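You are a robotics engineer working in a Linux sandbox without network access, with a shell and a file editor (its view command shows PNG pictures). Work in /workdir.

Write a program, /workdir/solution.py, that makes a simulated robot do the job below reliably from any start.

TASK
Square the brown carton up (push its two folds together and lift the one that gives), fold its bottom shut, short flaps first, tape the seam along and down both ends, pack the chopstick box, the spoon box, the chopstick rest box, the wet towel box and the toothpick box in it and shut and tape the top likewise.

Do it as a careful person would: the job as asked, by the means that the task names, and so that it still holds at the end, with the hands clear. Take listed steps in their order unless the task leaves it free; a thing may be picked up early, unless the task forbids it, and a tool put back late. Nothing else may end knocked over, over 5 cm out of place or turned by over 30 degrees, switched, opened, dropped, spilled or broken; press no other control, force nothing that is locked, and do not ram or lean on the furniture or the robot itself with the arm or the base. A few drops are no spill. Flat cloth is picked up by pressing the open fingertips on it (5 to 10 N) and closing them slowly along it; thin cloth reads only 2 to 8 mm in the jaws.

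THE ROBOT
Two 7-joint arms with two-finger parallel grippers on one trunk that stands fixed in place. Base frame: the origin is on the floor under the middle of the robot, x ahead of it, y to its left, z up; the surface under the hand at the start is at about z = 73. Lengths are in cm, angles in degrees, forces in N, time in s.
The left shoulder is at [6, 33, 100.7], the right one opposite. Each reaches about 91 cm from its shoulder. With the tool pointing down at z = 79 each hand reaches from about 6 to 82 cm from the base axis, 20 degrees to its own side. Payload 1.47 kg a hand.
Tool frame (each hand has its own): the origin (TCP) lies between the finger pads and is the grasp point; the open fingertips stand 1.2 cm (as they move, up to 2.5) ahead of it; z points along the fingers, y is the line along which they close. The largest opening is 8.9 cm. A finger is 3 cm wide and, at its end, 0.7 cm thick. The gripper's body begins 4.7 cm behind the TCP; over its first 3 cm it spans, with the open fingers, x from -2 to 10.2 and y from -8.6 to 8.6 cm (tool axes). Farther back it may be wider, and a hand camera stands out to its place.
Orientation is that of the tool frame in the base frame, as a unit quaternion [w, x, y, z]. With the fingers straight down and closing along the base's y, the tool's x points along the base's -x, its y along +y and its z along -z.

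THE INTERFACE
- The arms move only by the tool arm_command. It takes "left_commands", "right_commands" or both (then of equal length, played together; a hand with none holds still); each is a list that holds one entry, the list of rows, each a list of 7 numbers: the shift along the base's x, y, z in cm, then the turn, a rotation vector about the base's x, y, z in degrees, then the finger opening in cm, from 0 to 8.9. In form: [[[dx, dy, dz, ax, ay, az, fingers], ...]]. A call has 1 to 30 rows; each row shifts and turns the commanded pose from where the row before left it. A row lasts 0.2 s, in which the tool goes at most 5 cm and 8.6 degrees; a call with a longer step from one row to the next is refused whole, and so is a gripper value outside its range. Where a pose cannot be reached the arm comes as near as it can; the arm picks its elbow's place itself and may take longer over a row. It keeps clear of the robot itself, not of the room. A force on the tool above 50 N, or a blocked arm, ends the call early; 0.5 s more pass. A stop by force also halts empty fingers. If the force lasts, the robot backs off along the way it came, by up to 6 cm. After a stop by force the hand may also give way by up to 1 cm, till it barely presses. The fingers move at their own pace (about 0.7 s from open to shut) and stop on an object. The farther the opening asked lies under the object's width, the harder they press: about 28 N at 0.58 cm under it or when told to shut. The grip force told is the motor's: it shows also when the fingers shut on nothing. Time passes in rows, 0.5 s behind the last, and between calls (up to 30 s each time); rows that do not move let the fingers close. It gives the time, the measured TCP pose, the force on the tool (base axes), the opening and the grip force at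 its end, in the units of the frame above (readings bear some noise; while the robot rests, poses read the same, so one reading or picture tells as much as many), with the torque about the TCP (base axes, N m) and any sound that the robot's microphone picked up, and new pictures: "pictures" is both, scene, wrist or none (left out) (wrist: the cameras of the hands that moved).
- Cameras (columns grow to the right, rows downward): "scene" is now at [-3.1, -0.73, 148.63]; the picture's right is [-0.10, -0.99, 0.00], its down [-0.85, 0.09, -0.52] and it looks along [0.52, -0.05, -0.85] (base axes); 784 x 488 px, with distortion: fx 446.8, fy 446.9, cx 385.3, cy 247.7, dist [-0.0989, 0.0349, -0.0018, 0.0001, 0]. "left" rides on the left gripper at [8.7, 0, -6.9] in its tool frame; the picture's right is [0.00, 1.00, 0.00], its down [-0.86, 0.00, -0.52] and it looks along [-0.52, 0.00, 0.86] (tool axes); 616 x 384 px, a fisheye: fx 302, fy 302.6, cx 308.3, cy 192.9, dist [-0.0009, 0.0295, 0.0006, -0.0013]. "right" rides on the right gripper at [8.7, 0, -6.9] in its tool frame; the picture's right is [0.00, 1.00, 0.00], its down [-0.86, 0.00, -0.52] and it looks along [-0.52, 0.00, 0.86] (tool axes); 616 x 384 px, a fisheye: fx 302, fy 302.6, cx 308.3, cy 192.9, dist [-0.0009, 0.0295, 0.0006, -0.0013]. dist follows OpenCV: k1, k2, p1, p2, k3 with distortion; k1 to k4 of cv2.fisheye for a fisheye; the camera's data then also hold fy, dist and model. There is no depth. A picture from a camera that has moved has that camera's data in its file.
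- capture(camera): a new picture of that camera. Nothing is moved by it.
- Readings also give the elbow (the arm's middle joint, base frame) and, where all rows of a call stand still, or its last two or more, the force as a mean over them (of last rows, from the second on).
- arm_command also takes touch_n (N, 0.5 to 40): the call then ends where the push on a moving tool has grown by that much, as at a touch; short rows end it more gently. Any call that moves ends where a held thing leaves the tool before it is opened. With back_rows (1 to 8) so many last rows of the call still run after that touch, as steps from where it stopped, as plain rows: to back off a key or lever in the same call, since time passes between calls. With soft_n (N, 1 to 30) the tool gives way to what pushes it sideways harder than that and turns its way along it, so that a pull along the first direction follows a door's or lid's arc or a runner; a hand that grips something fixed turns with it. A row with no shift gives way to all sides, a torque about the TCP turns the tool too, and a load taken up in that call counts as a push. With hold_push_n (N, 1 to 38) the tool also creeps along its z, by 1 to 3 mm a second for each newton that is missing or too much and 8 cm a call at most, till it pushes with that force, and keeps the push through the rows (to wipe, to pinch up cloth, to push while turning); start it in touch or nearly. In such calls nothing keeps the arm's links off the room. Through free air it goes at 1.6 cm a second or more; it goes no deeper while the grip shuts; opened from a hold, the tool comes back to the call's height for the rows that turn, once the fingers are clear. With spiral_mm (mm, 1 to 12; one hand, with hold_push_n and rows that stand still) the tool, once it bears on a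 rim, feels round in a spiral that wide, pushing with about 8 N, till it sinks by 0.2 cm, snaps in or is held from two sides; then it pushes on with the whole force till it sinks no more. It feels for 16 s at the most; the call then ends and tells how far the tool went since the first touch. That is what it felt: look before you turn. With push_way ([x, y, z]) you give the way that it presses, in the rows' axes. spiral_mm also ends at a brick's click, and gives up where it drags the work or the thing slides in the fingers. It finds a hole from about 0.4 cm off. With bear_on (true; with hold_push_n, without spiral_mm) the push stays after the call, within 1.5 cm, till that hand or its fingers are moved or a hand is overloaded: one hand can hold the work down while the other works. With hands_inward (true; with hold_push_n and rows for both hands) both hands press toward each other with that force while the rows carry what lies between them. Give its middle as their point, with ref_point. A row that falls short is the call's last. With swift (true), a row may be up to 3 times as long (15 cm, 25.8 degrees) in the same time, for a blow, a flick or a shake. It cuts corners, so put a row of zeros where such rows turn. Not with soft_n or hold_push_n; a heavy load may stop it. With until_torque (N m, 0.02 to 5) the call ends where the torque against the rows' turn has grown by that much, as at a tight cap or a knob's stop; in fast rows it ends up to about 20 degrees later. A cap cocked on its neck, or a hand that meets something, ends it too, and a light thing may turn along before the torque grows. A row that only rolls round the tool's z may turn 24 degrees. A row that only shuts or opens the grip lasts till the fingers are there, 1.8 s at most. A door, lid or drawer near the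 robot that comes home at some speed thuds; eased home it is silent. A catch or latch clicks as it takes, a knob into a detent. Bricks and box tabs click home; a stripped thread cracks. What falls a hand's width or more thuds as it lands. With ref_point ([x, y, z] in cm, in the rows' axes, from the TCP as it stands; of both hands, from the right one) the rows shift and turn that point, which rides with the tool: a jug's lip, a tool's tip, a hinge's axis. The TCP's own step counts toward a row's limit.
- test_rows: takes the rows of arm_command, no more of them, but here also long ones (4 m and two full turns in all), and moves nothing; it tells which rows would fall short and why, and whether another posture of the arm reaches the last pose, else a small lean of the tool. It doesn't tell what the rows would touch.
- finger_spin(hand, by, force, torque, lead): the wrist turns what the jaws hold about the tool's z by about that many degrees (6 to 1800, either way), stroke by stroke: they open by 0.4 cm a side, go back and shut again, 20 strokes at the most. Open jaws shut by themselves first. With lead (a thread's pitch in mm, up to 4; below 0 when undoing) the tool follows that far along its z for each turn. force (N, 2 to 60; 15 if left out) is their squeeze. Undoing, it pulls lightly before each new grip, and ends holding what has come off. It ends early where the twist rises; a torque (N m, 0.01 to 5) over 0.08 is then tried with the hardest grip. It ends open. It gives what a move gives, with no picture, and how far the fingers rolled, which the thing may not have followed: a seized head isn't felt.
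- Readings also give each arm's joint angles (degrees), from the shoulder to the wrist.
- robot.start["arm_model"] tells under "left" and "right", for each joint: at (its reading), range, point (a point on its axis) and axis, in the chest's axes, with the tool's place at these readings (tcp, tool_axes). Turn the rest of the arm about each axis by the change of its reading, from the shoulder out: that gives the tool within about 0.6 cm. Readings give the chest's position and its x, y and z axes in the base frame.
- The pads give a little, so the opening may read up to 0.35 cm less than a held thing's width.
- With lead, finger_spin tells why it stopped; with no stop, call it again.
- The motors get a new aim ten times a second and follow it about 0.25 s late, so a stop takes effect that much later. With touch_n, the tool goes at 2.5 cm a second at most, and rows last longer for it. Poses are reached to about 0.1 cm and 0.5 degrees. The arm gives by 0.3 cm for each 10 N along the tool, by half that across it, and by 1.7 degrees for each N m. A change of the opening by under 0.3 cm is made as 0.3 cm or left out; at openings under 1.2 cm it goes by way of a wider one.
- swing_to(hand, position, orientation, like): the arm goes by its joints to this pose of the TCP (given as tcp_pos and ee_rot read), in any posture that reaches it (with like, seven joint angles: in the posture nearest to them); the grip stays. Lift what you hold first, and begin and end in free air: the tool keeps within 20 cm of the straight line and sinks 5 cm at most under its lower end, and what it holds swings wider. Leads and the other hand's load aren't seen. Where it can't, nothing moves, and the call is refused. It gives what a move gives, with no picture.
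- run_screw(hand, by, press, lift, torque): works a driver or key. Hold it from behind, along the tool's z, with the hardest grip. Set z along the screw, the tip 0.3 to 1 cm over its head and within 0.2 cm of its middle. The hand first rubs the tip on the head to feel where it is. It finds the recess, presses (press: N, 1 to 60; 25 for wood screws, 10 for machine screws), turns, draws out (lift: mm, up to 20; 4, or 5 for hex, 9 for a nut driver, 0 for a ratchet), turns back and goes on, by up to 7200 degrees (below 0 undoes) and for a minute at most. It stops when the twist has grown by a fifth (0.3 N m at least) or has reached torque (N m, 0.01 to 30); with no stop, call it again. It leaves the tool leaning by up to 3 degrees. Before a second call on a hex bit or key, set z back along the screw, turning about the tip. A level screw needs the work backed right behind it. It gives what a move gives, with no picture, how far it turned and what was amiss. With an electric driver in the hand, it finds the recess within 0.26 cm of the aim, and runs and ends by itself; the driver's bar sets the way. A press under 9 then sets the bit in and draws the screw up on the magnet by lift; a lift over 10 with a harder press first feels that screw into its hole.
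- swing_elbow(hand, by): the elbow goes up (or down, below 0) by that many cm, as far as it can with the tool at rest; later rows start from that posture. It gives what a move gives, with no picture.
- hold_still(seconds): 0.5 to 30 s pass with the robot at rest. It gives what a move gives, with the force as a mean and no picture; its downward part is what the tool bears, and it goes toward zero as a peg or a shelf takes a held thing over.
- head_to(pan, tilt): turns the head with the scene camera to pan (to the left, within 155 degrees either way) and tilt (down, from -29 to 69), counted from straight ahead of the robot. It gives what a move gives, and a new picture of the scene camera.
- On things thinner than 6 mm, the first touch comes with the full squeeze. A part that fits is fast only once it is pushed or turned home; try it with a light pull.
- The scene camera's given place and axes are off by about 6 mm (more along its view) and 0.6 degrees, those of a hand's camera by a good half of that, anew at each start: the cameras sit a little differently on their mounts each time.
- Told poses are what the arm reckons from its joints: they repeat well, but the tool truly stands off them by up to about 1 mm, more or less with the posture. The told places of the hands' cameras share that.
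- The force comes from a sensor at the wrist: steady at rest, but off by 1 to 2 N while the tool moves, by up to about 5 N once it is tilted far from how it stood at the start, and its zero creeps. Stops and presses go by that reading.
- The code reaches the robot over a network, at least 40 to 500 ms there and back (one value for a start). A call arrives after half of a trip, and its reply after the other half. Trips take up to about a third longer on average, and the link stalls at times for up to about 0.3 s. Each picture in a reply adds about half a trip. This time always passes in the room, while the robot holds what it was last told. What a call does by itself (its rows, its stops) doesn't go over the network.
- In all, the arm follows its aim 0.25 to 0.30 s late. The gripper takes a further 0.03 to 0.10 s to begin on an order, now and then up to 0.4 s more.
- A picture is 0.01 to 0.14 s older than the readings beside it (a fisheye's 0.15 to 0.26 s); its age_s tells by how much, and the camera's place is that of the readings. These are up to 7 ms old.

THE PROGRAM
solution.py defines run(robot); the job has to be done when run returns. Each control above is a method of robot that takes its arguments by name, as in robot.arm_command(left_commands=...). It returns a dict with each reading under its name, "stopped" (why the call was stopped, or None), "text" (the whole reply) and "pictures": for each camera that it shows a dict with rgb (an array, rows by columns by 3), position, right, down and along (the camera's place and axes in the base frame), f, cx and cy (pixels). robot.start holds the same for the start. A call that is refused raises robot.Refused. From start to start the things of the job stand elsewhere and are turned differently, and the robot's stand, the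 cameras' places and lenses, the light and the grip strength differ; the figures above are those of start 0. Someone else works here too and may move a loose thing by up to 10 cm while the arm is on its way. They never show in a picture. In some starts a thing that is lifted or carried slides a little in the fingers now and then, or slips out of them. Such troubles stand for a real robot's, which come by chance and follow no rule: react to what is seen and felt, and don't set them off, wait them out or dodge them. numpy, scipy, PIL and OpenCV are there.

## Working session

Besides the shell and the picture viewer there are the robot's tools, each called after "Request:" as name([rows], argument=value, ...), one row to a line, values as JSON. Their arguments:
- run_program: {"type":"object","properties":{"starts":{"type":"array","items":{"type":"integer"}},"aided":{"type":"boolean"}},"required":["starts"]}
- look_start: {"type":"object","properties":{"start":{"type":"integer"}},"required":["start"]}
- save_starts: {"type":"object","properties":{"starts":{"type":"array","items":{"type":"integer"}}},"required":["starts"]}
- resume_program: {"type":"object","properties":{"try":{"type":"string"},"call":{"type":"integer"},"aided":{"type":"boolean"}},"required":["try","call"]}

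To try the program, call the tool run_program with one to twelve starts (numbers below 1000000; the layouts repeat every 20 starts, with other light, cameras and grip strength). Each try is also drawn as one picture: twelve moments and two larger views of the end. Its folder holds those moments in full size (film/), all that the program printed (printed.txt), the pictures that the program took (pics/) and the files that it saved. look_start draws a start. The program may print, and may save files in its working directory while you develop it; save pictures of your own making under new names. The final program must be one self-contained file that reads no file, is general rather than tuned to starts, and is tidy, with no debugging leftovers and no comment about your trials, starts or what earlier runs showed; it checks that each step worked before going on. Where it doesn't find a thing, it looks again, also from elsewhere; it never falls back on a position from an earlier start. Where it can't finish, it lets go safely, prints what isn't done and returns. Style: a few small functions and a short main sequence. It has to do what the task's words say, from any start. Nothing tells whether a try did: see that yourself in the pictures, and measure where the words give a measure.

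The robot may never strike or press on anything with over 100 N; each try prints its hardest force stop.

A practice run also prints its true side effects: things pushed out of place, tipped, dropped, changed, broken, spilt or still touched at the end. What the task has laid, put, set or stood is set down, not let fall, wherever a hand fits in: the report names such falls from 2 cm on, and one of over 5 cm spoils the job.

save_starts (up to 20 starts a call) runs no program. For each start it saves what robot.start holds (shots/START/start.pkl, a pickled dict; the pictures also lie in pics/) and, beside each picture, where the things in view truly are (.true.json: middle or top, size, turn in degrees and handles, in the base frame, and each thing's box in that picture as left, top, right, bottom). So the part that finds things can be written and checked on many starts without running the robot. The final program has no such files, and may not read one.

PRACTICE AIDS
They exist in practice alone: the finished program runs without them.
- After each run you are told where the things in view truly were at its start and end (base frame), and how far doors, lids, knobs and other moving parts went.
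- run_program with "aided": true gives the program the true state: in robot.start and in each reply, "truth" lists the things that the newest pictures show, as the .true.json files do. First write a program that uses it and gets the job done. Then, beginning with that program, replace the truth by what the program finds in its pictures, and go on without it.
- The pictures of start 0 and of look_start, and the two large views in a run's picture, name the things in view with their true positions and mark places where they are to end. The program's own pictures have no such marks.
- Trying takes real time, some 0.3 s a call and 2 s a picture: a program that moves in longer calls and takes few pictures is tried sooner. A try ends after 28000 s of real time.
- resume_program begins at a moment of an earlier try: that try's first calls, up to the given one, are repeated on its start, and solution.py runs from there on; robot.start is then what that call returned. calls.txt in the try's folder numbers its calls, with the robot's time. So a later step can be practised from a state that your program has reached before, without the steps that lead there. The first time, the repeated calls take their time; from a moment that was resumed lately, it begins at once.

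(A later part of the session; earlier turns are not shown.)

View /workdir/v/film.png

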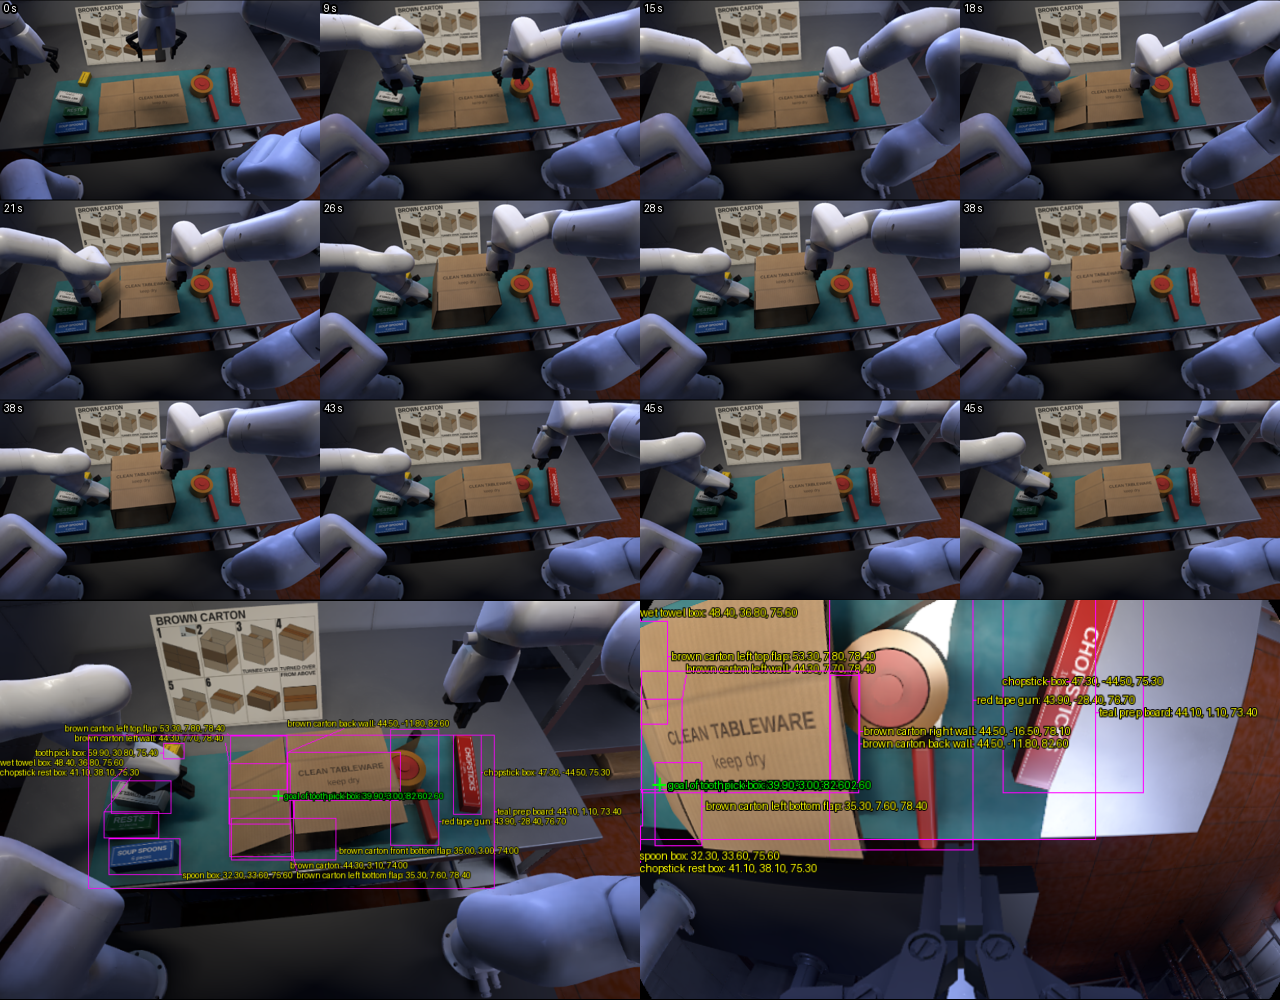

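```bash
cd /workdir && ls -la . dev runs v | head -120 && cat dev/base.py
```

```text
.:
total 44
drwxr-xr-x  8 agent agent  4096 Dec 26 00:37 .
drwxr-xr-x 22 root  root   4096 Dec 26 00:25 ..
drwxr-xr-x  2 agent agent  4096 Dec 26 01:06 dev
drwxr-xr-x  2 agent agent  4096 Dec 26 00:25 pics
drwxr-xr-x  8 agent agent  4096 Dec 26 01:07 runs
drwxr-xr-x 22 agent agent  4096 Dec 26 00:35 shots
-rw-r--r--  1 agent agent 11222 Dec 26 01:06 solution.py
drwxr-xr-x  3 agent agent  4096 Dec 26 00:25 start0
drwxr-xr-x  2 agent agent  4096 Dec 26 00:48 v

dev:
total 52
drwxr-xr-x 2 agent agent 4096 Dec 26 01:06 .
drwxr-xr-x 8 agent agent 4096 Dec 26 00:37 ..
-rw-r--r-- 1 agent agent 9001 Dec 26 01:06 base.py
-rw-r--r-- 1 agent agent 2177 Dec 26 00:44 cam.py
-rw-r--r-- 1 agent agent  857 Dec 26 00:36 e1.py
-rw-r--r-- 1 agent agent 1182 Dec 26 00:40 e2.py
-rw-r--r-- 1 agent agent 1314 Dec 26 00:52 e3.py
-rw-r--r-- 1 agent agent 2268 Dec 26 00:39 kin.py
-rw-r--r-- 1 agent agent  625 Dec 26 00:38 mont.py
-rw-r--r-- 1 agent agent 2221 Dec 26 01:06 s1.py
-rw-r--r-- 1 agent agent  837 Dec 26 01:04 t1.py

runs:
total 32
drwxr-xr-x 8 agent agent 4096 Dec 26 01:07 .
drwxr-xr-x 8 agent agent 4096 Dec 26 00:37 ..
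drwxr-xr-x 4 agent agent 4096 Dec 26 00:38 002_start0
drwxr-xr-x 4 agent agent 4096 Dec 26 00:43 003_start0
drwxr-xr-x 4 agent agent 4096 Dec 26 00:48 004_start0
drwxr-xr-x 4 agent agent 4096 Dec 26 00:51 005_start0
drwxr-xr-x 4 agent agent 4096 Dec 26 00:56 006_start0
drwxr-xr-x 4 agent agent 4096 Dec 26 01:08 007_start0

v:
total 13952
drwxr-xr-x 2 agent agent    4096 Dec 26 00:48 .
drwxr-xr-x 8 agent agent    4096 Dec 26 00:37 ..
-rw-r--r-- 1 agent agent  960969 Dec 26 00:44 a.png
-rw-r--r-- 1 agent agent 1620943 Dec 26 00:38 b.png
-rw-r--r-- 1 agent agent 1559737 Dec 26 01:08 film.png
-rw-r--r-- 1 agent agent 3031695 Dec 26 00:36 sc0.png
-rw-r--r-- 1 agent agent 3098657 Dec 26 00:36 sc12.png
-rw-r--r-- 1 agent agent 1002608 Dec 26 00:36 sc18.png
-rw-r--r-- 1 agent agent 2990521 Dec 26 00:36 sc6.png
import numpy as np, cv2, json, time
T0=time.time()
np.set_printoptions(precision=2,suppress=True,linewidth=200)
from scipy.spatial.transform import Rotation as Rot

X, Y, Z = np.eye(3)
def V(*a): return np.array(a, float)
def unit(v): return np.asarray(v, float) / np.linalg.norm(v)
def rot(axis, deg): return Rot.from_rotvec(np.radians(deg) * unit(axis)).as_matrix()
def frame(z, y):
    z = unit(z); y = unit(np.asarray(y, float) - z * np.dot(y, z))
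    return np.column_stack([np.cross(y, z), y, z])
def quat(R): return [float(v) for v in np.roll(Rot.from_matrix(R).as_quat(), 1)]
DOWN = frame(-Z, Y)

class Bot:
    def __init__(s, robot):
        s.r = robot; s.last = robot.start; s.cmd = {}; s.grip = {}
        s.truth = {}
        s.take(robot.start)
        for h in ('left', 'right'):
            s.cmd[h] = s.pose(h); s.grip[h] = min(8.9, s.last[h + '_width'])
    def take(s, rep):
        s.last = {**s.last, **rep}
        for t in rep.get('truth') or []:
            s.truth[t['name']] = t
        return rep
    def pose(s, h):
        return np.array(s.last[h + '_tcp_pos']), Rot.from_quat(np.roll(s.last[h + '_ee_rot'], -1)).as_matrix()
    def force(s, h): return np.array(s.last[h + '_contact_force'])
    def rows(s, h, way, step=4.5, turn=8):
        p, R = s.cmd[h]; g = s.grip[h]; out = []
        for w in way:
            q = p if w[0] is None else np.asarray(w[0], float)
            S = R if len(w) < 2 or w[1] is None else w[1]
            g = g if len(w) < 3 or w[2] is None else w[2]
            rv = Rot.from_matrix(S @ R.T).as_rotvec(degrees=True)
            n = max(1, int(np.ceil(max(np.linalg.norm(q - p) / step, np.linalg.norm(rv) / turn))))
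            out += [[*map(float, (q - p) / n), *map(float, rv / n), float(g)]] * n
            p, R = q, S
        return out
    def play(s, rows, **kw):
        n = max(len(r) for r in rows.values())
        for h in rows:
            rows[h] = rows[h] + [[0.] * 6 + [rows[h][-1][6]]] * (n - len(rows[h]))
        pics = kw.pop('pictures', None)
        for i in range(0, n, 30):
            k = dict(kw)
            if pics and i + 30 >= n: k['pictures'] = pics
            rep = s.take(s.r.arm_command(**{h + '_commands': [r[i:i + 30]] for h, r in rows.items()}, **k))
            for h, r in rows.items():
                p, R = s.cmd[h]
                for row in r[i:i + 30]:
                    p = p + row[:3]; R = Rot.from_rotvec(row[3:6], degrees=True).as_matrix() @ R
                s.cmd[h] = (p, R); s.grip[h] = r[i:i + 30][-1][6]
            if rep['stopped']:
                print('STOP', rep['stopped'][:90])
                for h in rows: s.cmd[h] = s.pose(h)
                break
        return rep
    def go(s, h, p=None, R=None, g=None, step=4.5, turn=8, **kw):
        return s.play({h: s.rows(h, [(p, R, g)], step, turn)}, **kw)
    def show(s, tag=''):
        l = s.last
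        print(tag, 't', l['t'])
        for h in ('left', 'right'):
            p, R = s.pose(h); cp, cR = s.cmd[h]
            print('   ', h, p, 'err', np.round(p - cp, 2), round(np.degrees(Rot.from_matrix(R @ cR.T).magnitude()), 1), 'F', l[h + '_contact_force'], 'T', l[h + '_torque'], 'w', l[h + '_width'], l[h + '_finger_force'], 'q', l[h + '_joint angles'])
CAM_P = V(8.7, 0, -6.9); CAM_A = V(-0.518, 0, 0.855)
def look_pose(cam, target, right):
    a = unit(np.asarray(target) - cam); r = unit(right - a * np.dot(right, a)); d = np.cross(a, r)
    Tc = np.column_stack([V(0, 1, 0), unit(V(-0.855, 0, -0.518)), unit(CAM_A)])
    R = np.column_stack([r, d, a]) @ Tc.T
    return cam - R @ CAM_P, R
def swing(b, h, p, R, like=None):
    kw = {} if like is None else {'like': [float(v) for v in like]}
    try:
        rep = b.take(b.r.swing_to(hand=h, position=[float(v) for v in p], orientation=quat(R), **kw))
    except b.r.Refused as e:
        print('REFUSED swing', h, p, e); return None
    b.cmd[h] = (np.array(p, float), R) if not rep['stopped'] else b.pose(h)
    if rep['stopped']: print('STOP', rep['stopped'][:90])
    return rep
def snap(b, cam):
    return b.take(b.r.capture(camera=cam))['pictures'][cam]
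def truth(b, *keys):
    for n, t in b.truth.items():
        if any(k in n for k in keys):
            print('      ', n, {k: v for k, v in t.items() if k in ('centre', 'top', 'yaw', 'tilt', 'now', 'pivot', 'axis', 'handles', 'foot_top_z')})
def angles(b):
    print('      ', ' | '.join(f"{n.replace('brown carton ','')} {t['now']}" for n, t in sorted(b.truth.items()) if 'now' in t), '|', {k: b.truth['brown carton'].get(k) for k in ('centre','yaw','tilt')})
def brief(b, tag, hands=('left','right')):
    l=b.last
    print(tag, 't', l['t'], 'wall', round(time.time()-T0), *[f"{h[0]} {b.pose(h)[0]} F{l[h+'_contact_force']} T{l[h+'_torque']} w{l[h+'_width']}" for h in hands])

def angles(b):
    T=b.truth; g=lambda n: T.get('brown carton '+n,{}).get('now')
    print('       walls', g('left wall'), g('right wall'), g('back wall'), ' bottom LRFB', *[g(k+' bottom flap') for k in ('left','right','front','back')], ' top LRFB', *[g(k+' top flap') for k in ('left','right','front','back')], ' at', *[T.get('brown carton',{}).get(k) for k in ('centre','yaw','tilt')])

class Arm:
    def __init__(s, start, h):
        m = start['arm_model'][h]; o = np.array(start['chest position'])
        s.at, s.rng = np.array(m['at']), np.array(m['range'])
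        s.pt = np.array(m['point']) + o; s.ax = np.array([unit(a) for a in m['axis']])
        s.tcp, s.R = np.array(m['tcp']) + o, np.array(m['tool_axes']).T
        s.K = [np.cross(np.eye(3), a) for a in s.ax]
    def fk(s, q):
        n = len(q); R = np.tile(np.eye(3), (n, 1, 1)); t = np.zeros((n, 3)); P = []; A = []
        for i, K in enumerate(s.K):
            P.append(R @ s.pt[i] + t); A.append(R @ s.ax[i])
            a = np.radians(q[:, i] - s.at[i])[:, None, None]
            R = R @ (np.eye(3) + np.sin(a) * K + (1 - np.cos(a)) * (K @ K))
            t = P[-1] - R @ s.pt[i]
        return R @ s.tcp + t, R @ s.R, np.stack(P, 1), np.stack(A, 1)
    def ik(s, p, R, q, it=40, mar=2):
        lo, hi = s.rng[:, 0] + mar, s.rng[:, 1] - mar
        for k in range(it):
            t, S, P, A = s.fk(q)
            e = np.c_[p - t, 20 * Rot.from_matrix(R @ S.transpose(0, 2, 1)).as_rotvec()]
            w = np.clip(np.minimum(q - lo, hi - q) / 20, .05, 1)
            J = np.concatenate([np.cross(A, t[:, None] - P), 20 * A], 2)
            Jw = J * w[..., None]
            dq = np.degrees(Jw @ np.linalg.solve(J.transpose(0, 2, 1) @ Jw + .5 * np.eye(6), e[..., None]))[..., 0]
            q = np.clip(q + dq * np.minimum(1, 20 / (np.abs(dq).max(1, keepdims=True) + 1e-9)), lo, hi)
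        return q, np.linalg.norm(e, axis=1)
    def postures(s, path, n=120):
        q = V(0,10,0,110,0,20,0) + np.random.default_rng(0).uniform(-1, 1, (n, 7)) * [70,40,50,40,170,90,170]
        Q = []; ok = np.ones(n, bool)
        for i, (p, R) in enumerate(path):
            q, e = s.ik(p, R, q, 40 if i == 0 else 12); ok &= e < .2; Q.append(q)
        Q = np.stack(Q, 1)[ok]
        if not len(Q): return []
        m = np.minimum(Q - s.rng[:, 0], s.rng[:, 1] - Q).min((1, 2))
        elbow = np.array([s.fk(x)[2][:, 3, 2].min() for x in Q])
        cost = -np.minimum(m, 25) + .03 * np.abs(Q[:, :, [0, 2]]).max(1).sum(1) + .1 * np.abs(np.diff(Q, axis=1)).max((1, 2), initial=0) + np.maximum(0, 108 - elbow)
        return [(cost[i], Q[i]) for i in np.argsort(cost)]
UP_CAM = frame(-Z, -Y)
def gun_grip(gamma, G): return rot(Y, -gamma) @ G
def gun_pose(roller, u, phi, G, ROLLER=V(18.05,-3.35,0)):
    f=np.radians(phi); a=-np.cos(f)*Z-np.sin(f)*u; bb=-np.cos(f)*u+np.sin(f)*Z
    Rg=np.column_stack([a,bb,np.cross(a,bb)])
    return roller-Rg@ROLLER, Rg@G
TIP = 2.44
def tip_pose(tip, R, reach=TIP): return tip - R[:, 2] * reach, R
def plan_swing(b, h, path, g=None):
    if not hasattr(b, 'arms'): b.arms = {k: Arm(b.r.start, k) for k in ('left', 'right')}
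    r = b.arms[h].postures([w[:2] for w in path])
    if not r: print('NO POSTURE', h); return swing(b, h, *path[0][:2])
    now = np.array(b.last[h + '_joint angles'])
    c, Q = min(r, key=lambda a: a[0] + .005 * np.abs(a[1][0] - now).sum())
    print('   posture', h, round(c), Q[0].round(), Q[-1].round())
    return swing(b, h, *path[0][:2], like=Q[0])
def both(b, wl, wr, step=3, turn=6, **kw):
    rows = {'left': [], 'right': []}; cur = {h: (*b.cmd[h], b.grip[h]) for h in rows}
    for ws in zip(wl, wr):
        seg = {}
        for h, w in zip(rows, ws):
            p, R, g = cur[h]; q, S = w[:2]; g = w[2] if len(w) > 2 else g
            seg[h] = (q - p, Rot.from_matrix(S @ R.T).as_rotvec(degrees=True), g); cur[h] = (q, S, g)
        n = max(1, *[int(np.ceil(max(np.linalg.norm(d) / step, np.linalg.norm(r) / turn))) for d, r, g in seg.values()])
        for h, (d, r, g) in seg.items(): rows[h] += [[*map(float, d / n), *map(float, r / n), float(g)]] * n
    return b.play(rows, **kw)
def sind(a): return np.sin(np.radians(a))
def cosd(a): return np.cos(np.radians(a))
```

```bash
cd /workdir && cat dev/s1.py && cat dev/cam.py && cat dev/mont.py && cat dev/t1.py
```

```text
def square(b, c, yaw):
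    Q = rot(Z, yaw); ex, ey = Q[:, 0], Q[:, 1]; R0 = Q @ UP_CAM
    L = c + ey * 12 - ex * 1.0; Rt = c - ey * 29 - ex * 1.0; L[2] = Rt[2] = 73.8
    pl, pr = L + ey * 1.2, Rt - ey * 1.3
    plan_swing(b, 'left', [tip_pose(pl + Z * 12, R0), tip_pose(pl, R0), tip_pose(pl - ey * 12, rot(ex, -45) @ R0)])
    plan_swing(b, 'right', [tip_pose(pr + Z * 12, R0), tip_pose(pr, R0), tip_pose(pr + ey * 18 + Z * 12, R0)])
    both(b, [(*b.cmd['left'], 0)] * 4, [(*b.cmd['right'], 0)] * 4)
    both(b, [tip_pose(pl + Z * 1, R0), tip_pose(pl + Z * .15, R0)], [tip_pose(pr + Z * 1, R0), tip_pose(pr + Z * .15, R0)]); brief(b, 'down')
    b.go('right', b.cmd['right'][0] + ey * 3, step=.2, touch_n=4); brief(b, 'touch')
    pl = b.cmd['left'][0] - Z * TIP; pr = b.pose('right')[0] - Z * TIP; pr[2] = pl[2]
    def at(a):
        load = np.interp(a, [2, 3, 18, 24, 40, 60, 90], [1.2, 1.4, 3, 3, 1, .5, .5])
        shift = np.interp(a, [45, 95], [0, 12]); tilt = np.interp(a, [45, 110], [0, 45])
        s = np.interp(a, [30, 70, 100], [17, 16, 14.5])
        r = pr + ey * (17 - shift + load - (17 if a < 90 else s) * cosd(a)) + Z * (s * sind(a) - .6)
        if a <= 2: r[2] = pr[2]
        return tip_pose(pl - ey * shift + Z * (.7 * sind(tilt) + tilt / 200), rot(ex, -tilt) @ R0), tip_pose(r, R0)
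    for seg in ([2, 2, 4, 7, 10, 14, 18, 21, 24], [28, 32, 36, 40, 45], range(50, 95, 5), range(95, 120, 5)):
        w = [at(a) for a in seg]
        both(b, [x[0] for x in w], [x[1] for x in w], step=.9, turn=4, pictures='scene'); brief(b, seg[-1]); angles(b)
    for k in range(7):
        b.go('right', b.cmd['right'][0] + V(0, 1.3, -.7), step=.4, pictures='scene' if k % 2 else None); brief(b, k)
        if k % 2: angles(b)
        if np.linalg.norm(b.force('right')) > 12: break
    b.take(b.r.hold_still(seconds=8)); snap(b, 'scene'); angles(b)
    b.go('right', b.cmd['right'][0] + V(0, -19, 5), step=1.2, pictures='scene'); brief(b, 'released'); angles(b)
    both(b, [(b.cmd['left'][0] + V(0, 6, 8), b.cmd['left'][1])], [(b.cmd['right'][0] + V(0, -3, 3), R0)], pictures='scene'); angles(b)
def run(robot):
    b = Bot(robot); t = b.truth['brown carton']
    square(b, V(*t['centre']), t['yaw'] + 90)
import numpy as np, cv2, json
from PIL import Image
def load(path):
    c = json.load(open(path.replace('.png','.json'))); c['rgb']=np.array(Image.open(path).convert('RGB')); return c
def axes(c): return np.array([c['right'],c['down'],c['along']],float)
def project(c, P):
    P=np.asarray(P,float); q=(P-np.array(c['position']))@axes(c).T; k=c['dist']
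    if c['model']=='fisheye':
        r=np.hypot(q[...,0],q[...,1])+1e-12; t=np.arctan2(r,q[...,2])
        s=t*(1+k[0]*t**2+k[1]*t**4+k[2]*t**6+k[3]*t**8)/r; x,y=q[...,0]*s,q[...,1]*s
    else:
        a,b=q[...,0]/q[...,2],q[...,1]/q[...,2]; r=a*a+b*b; s=1+k[0]*r+k[1]*r*r+k[4]*r**3
        x=a*s+2*k[2]*a*b+k[3]*(r+2*a*a); y=b*s+k[2]*(r+2*b*b)+2*k[3]*a*b
    return np.stack([c['f']*x+c['cx'],c['fy']*y+c['cy']],-1)
def ray(c, uv):
    uv=np.asarray(uv,float).reshape(-1,1,2); K=np.array([[c['f'],0,c['cx']],[0,c['fy'],c['cy']],[0,0,1]])
    f=cv2.fisheye.undistortPoints if c['model']=='fisheye' else cv2.undistortPoints
    n=f(uv,K,np.array(c['dist'],float)).reshape(-1,2); d=np.c_[n,np.ones(len(n))]@axes(c)
    return d/np.linalg.norm(d,axis=1)[:,None]
def hit(c, uv, z, ax=2):
    d=ray(c,uv); o=np.array(c['position']); return o+d*((z-o[ax])/d[:,ax])[:,None]
def tri(obs):
    A=np.zeros((3,3)); b=np.zeros(3)
    for c,uv in obs:
        d=ray(c,uv)[0]; M=np.eye(3)-np.outer(d,d); A+=M; b+=M@np.array(c['position'])
    return np.linalg.solve(A,b)
def ortho(c, z, xr, yr, s=40, grid=True):
    xs=np.arange(xr[1],xr[0],-1/s); ys=np.arange(yr[1],yr[0],-1/s)
    P=np.stack([*np.meshgrid(xs,ys,indexing='ij'),np.full((len(xs),len(ys)),z)],-1)
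    uv=project(c,P).astype(np.float32); im=cv2.remap(c['rgb'],uv[...,0],uv[...,1],cv2.INTER_CUBIC)
    if grid:
        st=1 if s>=30 else 5
        for x in range(int(np.ceil(xr[0]/st))*st,int(xr[1])+1,st):
            v=int(round((xr[1]-x)*s)); 
            if v<im.shape[0]: im[v,::4]=(255,255,255); cv2.putText(im,str(x),(2,v),0,.4,(255,255,0))
        for y in range(int(np.ceil(yr[0]/st))*st,int(yr[1])+1,st):
            u=int(round((yr[1]-y)*s)); 
            if u<im.shape[1]: im[::4,u]=(255,255,255); cv2.putText(im,str(y),(u,12),0,.4,(255,255,0))
    return im
import sys
from PIL import Image, ImageDraw
def mont(out, files, cols=2, scale=1.0):
    ims=[Image.open(f).convert('RGB') for f in files]
    ims=[im.resize((int(im.width*scale),int(im.height*scale)),Image.LANCZOS) for im in ims]
    w=max(i.width for i in ims); h=max(i.height for i in ims)
    W=Image.new('RGB',(w*cols,h*((len(ims)+cols-1)//cols)))
    for j,im in enumerate(ims):
        ImageDraw.Draw(im).text((3,3),files[j].split('/')[-1],fill=(255,255,0))
        W.paste(im,((j%cols)*w,(j//cols)*h))
    W.save(out)
if __name__=='__main__':
    mont(sys.argv[1], sys.argv[4:], int(sys.argv[2]), float(sys.argv[3]))
exec(open('/workdir/dev/base.py').read())
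import pickle
st=pickle.load(open('/workdir/shots/0/start.pkl','rb')); A=Arm(st,'right')
def sh(r): return f'{r[0][0]:4.0f}' if r else '   -'
for G0,name in ((UP_CAM,'cam on roll'),(DOWN,'cam on handle')):
 for gam in (0,25,45):
  G=gun_grip(gam,G0)
  print(name,gam,'pick:',*[sh(A.postures([(V(x,y,76.7),G),(V(x,y,86.7),G)],60)) for x,y in((34.5,-28),(36,-44),(40,-30),(41,-43),(46,-20),(62,-30))])
  for c in (V(44,10,0),V(46,-2,0),V(60,0,0),V(60,10,0)):
    out=[]
    for psi in (0,25,45,70,90,110):
      u=rot(Z,psi)@Y
      for z in (92.4,84):
        path=[gun_pose(c+u*s+Z*(z+h),u,phi,G) for s,h,phi in ((-13.6,-5,0),(-13.6,1,5),(-5,1.2,15),(5,1.2,30),(13.6,1,45),(13.6,-5,45),(13.6,-5,20))]
        out.append(sh(A.postures(path,60)))
      out.append('|')
    print('   ',c[:2],*out)
```

View /workdir/start0/pics/000_scene.png

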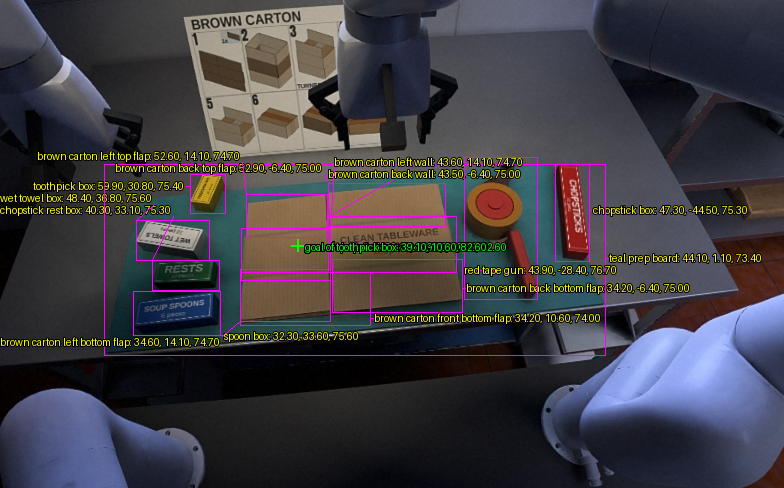

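```bash
cd /workdir && ls runs/007_start0 runs/007_start0/film runs/007_start0/pics runs/006_start0 && cat runs/007_start0/calls.txt && cat runs/007_start0/printed.txt | cut -c1-260 && cat shots/0/pics/*scene*.true.json | head -c 5000
```

```text
runs/006_start0:
calls.txt
film
film.png
pics
printed.txt
solution.py

runs/007_start0:
calls.txt
film
film.png
pics
printed.txt
solution.py

runs/007_start0/film:
00_0s.png
01_9s.png
02_15s.png
03_18s.png
04_21s.png
05_26s.png
06_28s.png
07_38s.png
08_38s.png
09_43s.png
10_45s.png
11_45s.png

runs/007_start0/pics:
000_left.json
000_left.png
000_right.json
000_right.png
000_scene.json
000_scene.png
008_scene.json
008_scene.png
009_scene.json
009_scene.png
010_scene.json
010_scene.png
011_scene.json
011_scene.png
015_scene.json
015_scene.png
016_scene.json
016_scene.png
017_scene.json
017_scene.png
1 4.6 s swing_to
2 8.8 s swing_to
3 11.4 s arm_command
4 13.3 s arm_command
5 14.7 s arm_command
6 18.4 s arm_command
7 21.2 s arm_command
8 25.5 s arm_command
9 27.6 s arm_command
10 29.4 s arm_command
11 38.2 s hold_still
12 38.5 s capture
13 42.8 s arm_command
14 44.6 s arm_command
   posture left -18 [ -39.   33.   71.  113.  144.  -60. -131.] [ -52.   71.   72.  119.  141.  -31. -148.]
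   posture right -21 [ 17.  -8.   3. 141.   1.  47.  20.] [ 30.   8.  11. 122.  -2.  50.  42.]
down t 13.3 wall 17 l [42.58 23.79 76.45] F[0.1, -0.1, 3.3] T[-0.02, 0.02, 0.0] w0.0 r [ 42.62 -19.7   76.57] F[-0.9, -0.6, 5.0] T[0.03, 0.03, 0.03] w0.0
STOP stopped in row 4 (right hand): the force on the tool changed by as much as was asked; the 
touch t 14.7 wall 19 l [42.54 23.78 76.5 ] F[0.1, -0.1, 1.8] T[0.03, 0.03, 0.0] w0.0 r [ 42.66 -19.51  76.54] F[-0.1, 1.1, 2.4] T[0.06, -0.01, 0.01] w0.0
24 t 18.4 wall 28 l [42.57 24.94 76.49] F[0.0, 18.7, 3.3] T[0.33, -0.04, -0.07] w0.0 r [ 42.54 -16.03  82.4 ] F[-1.1, -18.5, 4.3] T[-0.31, -0.03, 0.06] w0.0
       walls 20.7 None 159.3  bottom LRFB 0.0 0.0 0.0 0.0  top LRFB 0.0 None 0.0 0.0  at [43.6, 12.4, 74.0] -90.0 0
45 t 21.2 wall 35 l [42.59 24.42 76.66] F[-0.5, 10.4, 6.7] T[0.11, 0.0, -0.01] w0.0 r [ 42.59 -14.05  87.29] F[-0.7, -6.6, 2.2] T[-0.11, 0.01, 0.02] w0.0
       walls 39.8 None 140.2  bottom LRFB 0.0 0.0 0.0 0.0  top LRFB 0.0 None 0.3 0.0  at [43.6, 11.6, 74.0] -90.0 0
STOP stopped in row 18 (left hand): the force on the tool passed its limit at 54 N (the reading
90 t 25.5 wall 46 l [42.99 17.93 77.  ] F[-0.2, -0.7, -0.7] T[0.05, -0.01, 0.01] w0.0 r [ 43.21 -14.04  92.49] F[-3.0, -4.4, 8.5] T[-0.06, 0.13, -0.02] w0.0
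       walls 71.5 None 108.5  bottom LRFB 0.0 0.0 0.1 0.0  top LRFB 0.0 None 0.3 0.0  at [44.1, 4.0, 74.0] -90.0 0
STOP stopped in row 7 (left hand): the force on the tool passed its limit at 50 N (the readings
115 t 27.6 wall 51 l [43.19 16.86 76.93] F[-2.0, 2.8, 1.8] T[0.07, -0.04, 0.0] w0.0 r [ 43.51 -13.38  92.81] F[-1.3, -2.6, 3.9] T[-0.02, 0.15, 0.05] w0.0
       walls 78.5 None 101.5  bottom LRFB 0.0 0.0 0.2 0.0  top LRFB 0.0 None 0.3 0.0  at [44.3, 2.9, 74.0] -89.0 0
0 t 29.4 wall 54 l [43.2  17.02 76.97] F[-0.4, 4.2, 2.1] T[0.07, -0.01, 0.01] w0.0 r [ 43.61 -11.86  93.03] F[-8.0, -4.6, 18.8] T[0.19, 0.18, 0.06] w0.0
       walls 84.1 None 95.9  bottom LRFB 0.0 0.0 0.2 0.0  top LRFB 0.0 None 0.3 0.0  at [44.5, 2.9, 74.0] -89.0 0
released t 42.8 wall 76 l [43.17 16.79 76.9 ] F[-0.2, -0.2, 0.1] T[0.04, -0.01, 0.0] w0.0 r [ 43.53 -30.96  96.99] F[0.2, -0.2, 0.0] T[0.03, 0.02, -0.01] w0.0
       walls 28.8 None 151.2  bottom LRFB 0.0 0.0 0.6 0.0  top LRFB 0.0 None 0.3 0.0  at [44.3, 3.1, 74.0] -89.0 0
       walls 28.8 None 151.2  bottom LRFB 0.0 0.0 0.6 0.0  top LRFB 0.0 None 0.3 0.0  at [44.3, 3.1, 74.0] -89.0 0
{"time_s": 0.0, "things": [{"name": "brown carton", "centre": [43.6, 10.6, 74.0], "size": [24.0, 10.1, 0.4], "yaw": -90.0, "tilt": 0, "foot_top_z": [73.8, 74.1]}, {"name": "chopstick box", "centre": [47.3, -44.5, 75.3], "size": [22.5, 4.2, 3.0], "yaw": 166.0, "tilt": 0, "foot_top_z": [73.8, 76.8], "box": [555, 164, 589, 261]}, {"name": "brown carton inside", "top": [39.1, 10.6, 82.6], "size": [22.8, 15.8], "yaw": -90.0}, {"name": "spoon box", "centre": [32.3, 33.6, 75.6], "size": [14.0, 5.0, 3.6], "yaw": -88.0, "tilt": 0, "foot_top_z": [73.8, 77.4], "box": [133, 291, 220, 335]}, {"name": "chopstick rest box", "centre": [40.3, 33.1, 75.3], "size": [11.0, 4.5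, 3.0], "yaw": -93.0, "tilt": 0, "foot_top_z": [73.8, 76.8], "box": [152, 260, 219, 290]}, {"name": "wet towel box", "centre": [48.4, 36.8, 75.6], "size": [12.5, 5.0, 3.6], "yaw": 74.0, "tilt": 0, "foot_top_z": [73.8, 77.4], "box": [136, 220, 209, 260]}, {"name": "toothpick box", "centre": [59.9, 30.8, 75.4], "size": [7.5, 4.2, 3.2], "yaw": -14.0, "tilt": 0, "foot_top_z": [73.8, 77.0], "box": [190, 174, 225, 213]}, {"name": "brown carton back bottom flap", "centre": [34.2, -6.4, 75.0], "handles": [[30.7, -10.3, 75.0]], "moves": "turns", "axis": [0.0, -1.0, 0.0], "pivot": [38.5, -6.4, 75.0], "now": 0.0, "shut_open": [90.0, 0.0], "box": [332, 259, 462, 312]}, {"name": "brown carton back wall", "centre": [43.5, -6.4, 75.0], "moves": "turns", "axis": [-1.0, 0.0, 0.0], "pivot": [43.5, -18.4, 74.8], "now": 178.0, "shut_open": [90.0, 0.0], "box": [328, 216, 456, 272]}, {"name": "teal prep board", "centre": [44.1, 1.1, 73.4], "size": [92.0, 35.0, 0.8], "yaw": -90.0, "tilt": 0, "foot_top_z": [73.0, 73.8], "box": [104, 164, 605, 355]}, {"name": "brown carton back top flap", "centre": [52.9, -6.4, 75.0], "handles": [[56.4, -6.4, 75.0]], "moves": "turns", "axis": [0.0, 1.0, 0.0], "pivot": [48.6, -6.4, 75.0], "now": 0.0, "shut_open": [90.0, 0.0], "box": [328, 183, 445, 226]}, {"name": "brown carton left wall", "centre": [43.6, 14.1, 74.7], "moves": "turns", "axis": [-1.0, 0.0, 0.0], "pivot": [43.6, 5.6, 74.8], "now": 2.0, "shut_open": [90.0, 0.0], "box": [241, 228, 330, 280]}, {"name": "brown carton left bottom flap", "centre": [34.6, 14.1, 74.7], "handles": [[31.1, 11.4, 74.8]], "moves": "turns", "axis": [0.0, -1.0, 0.03], "pivot": [38.9, 14.1, 74.7], "now": 0.0, "shut_open": [90.0, 0.0], "box": [240, 269, 330, 321]}, {"name": "brown carton front bottom flap", "centre": [34.2, 10.6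, 74.0], "handles": [[30.7, 14.5, 74.0]], "moves": "turns", "axis": [0.0, 1.0, 0.0], "pivot": [38.5, 10.6, 74.0], "now": 0.0, "shut_open": [90.0, 0.0], "box": [240, 272, 370, 325]}, {"name": "brown carton left top flap", "centre": [52.6, 14.1, 74.7], "handles": [[56.0, 14.1, 74.7]], "moves": "turns", "axis": [0.0, 1.0, -0.03], "pivot": [48.2, 14.1, 74.7], "now": 0.0, "shut_open": [90.0, 0.0], "box": [246, 194, 327, 237]}, {"name": "red tape gun", "centre": [43.9, -28.4, 76.7], "size": [30.7, 12.5, 5.8], "yaw": 0.0, "tilt": 0, "foot_top_z": [73.8, 79.6], "handles": [[34.5, -30.1, 76.7]], "box": [464, 157, 537, 299]}]}
```

```bash
cd /workdir && python3 dev/mont.py v/film.png 2 1.0 runs/007_start0/film/03_18s.png runs/007_start0/film/04_21s.png runs/007_start0/film/05_26s.png runs/007_start0/film/11_45s.png; python3 dev/mont.py v/a.png 2 1.0 runs/007_start0/pics/008_scene.png runs/007_start0/pics/009_scene.png runs/007_start0/pics/010_scene.png runs/007_start0/pics/017_scene.png
```

```text
(no output)
```

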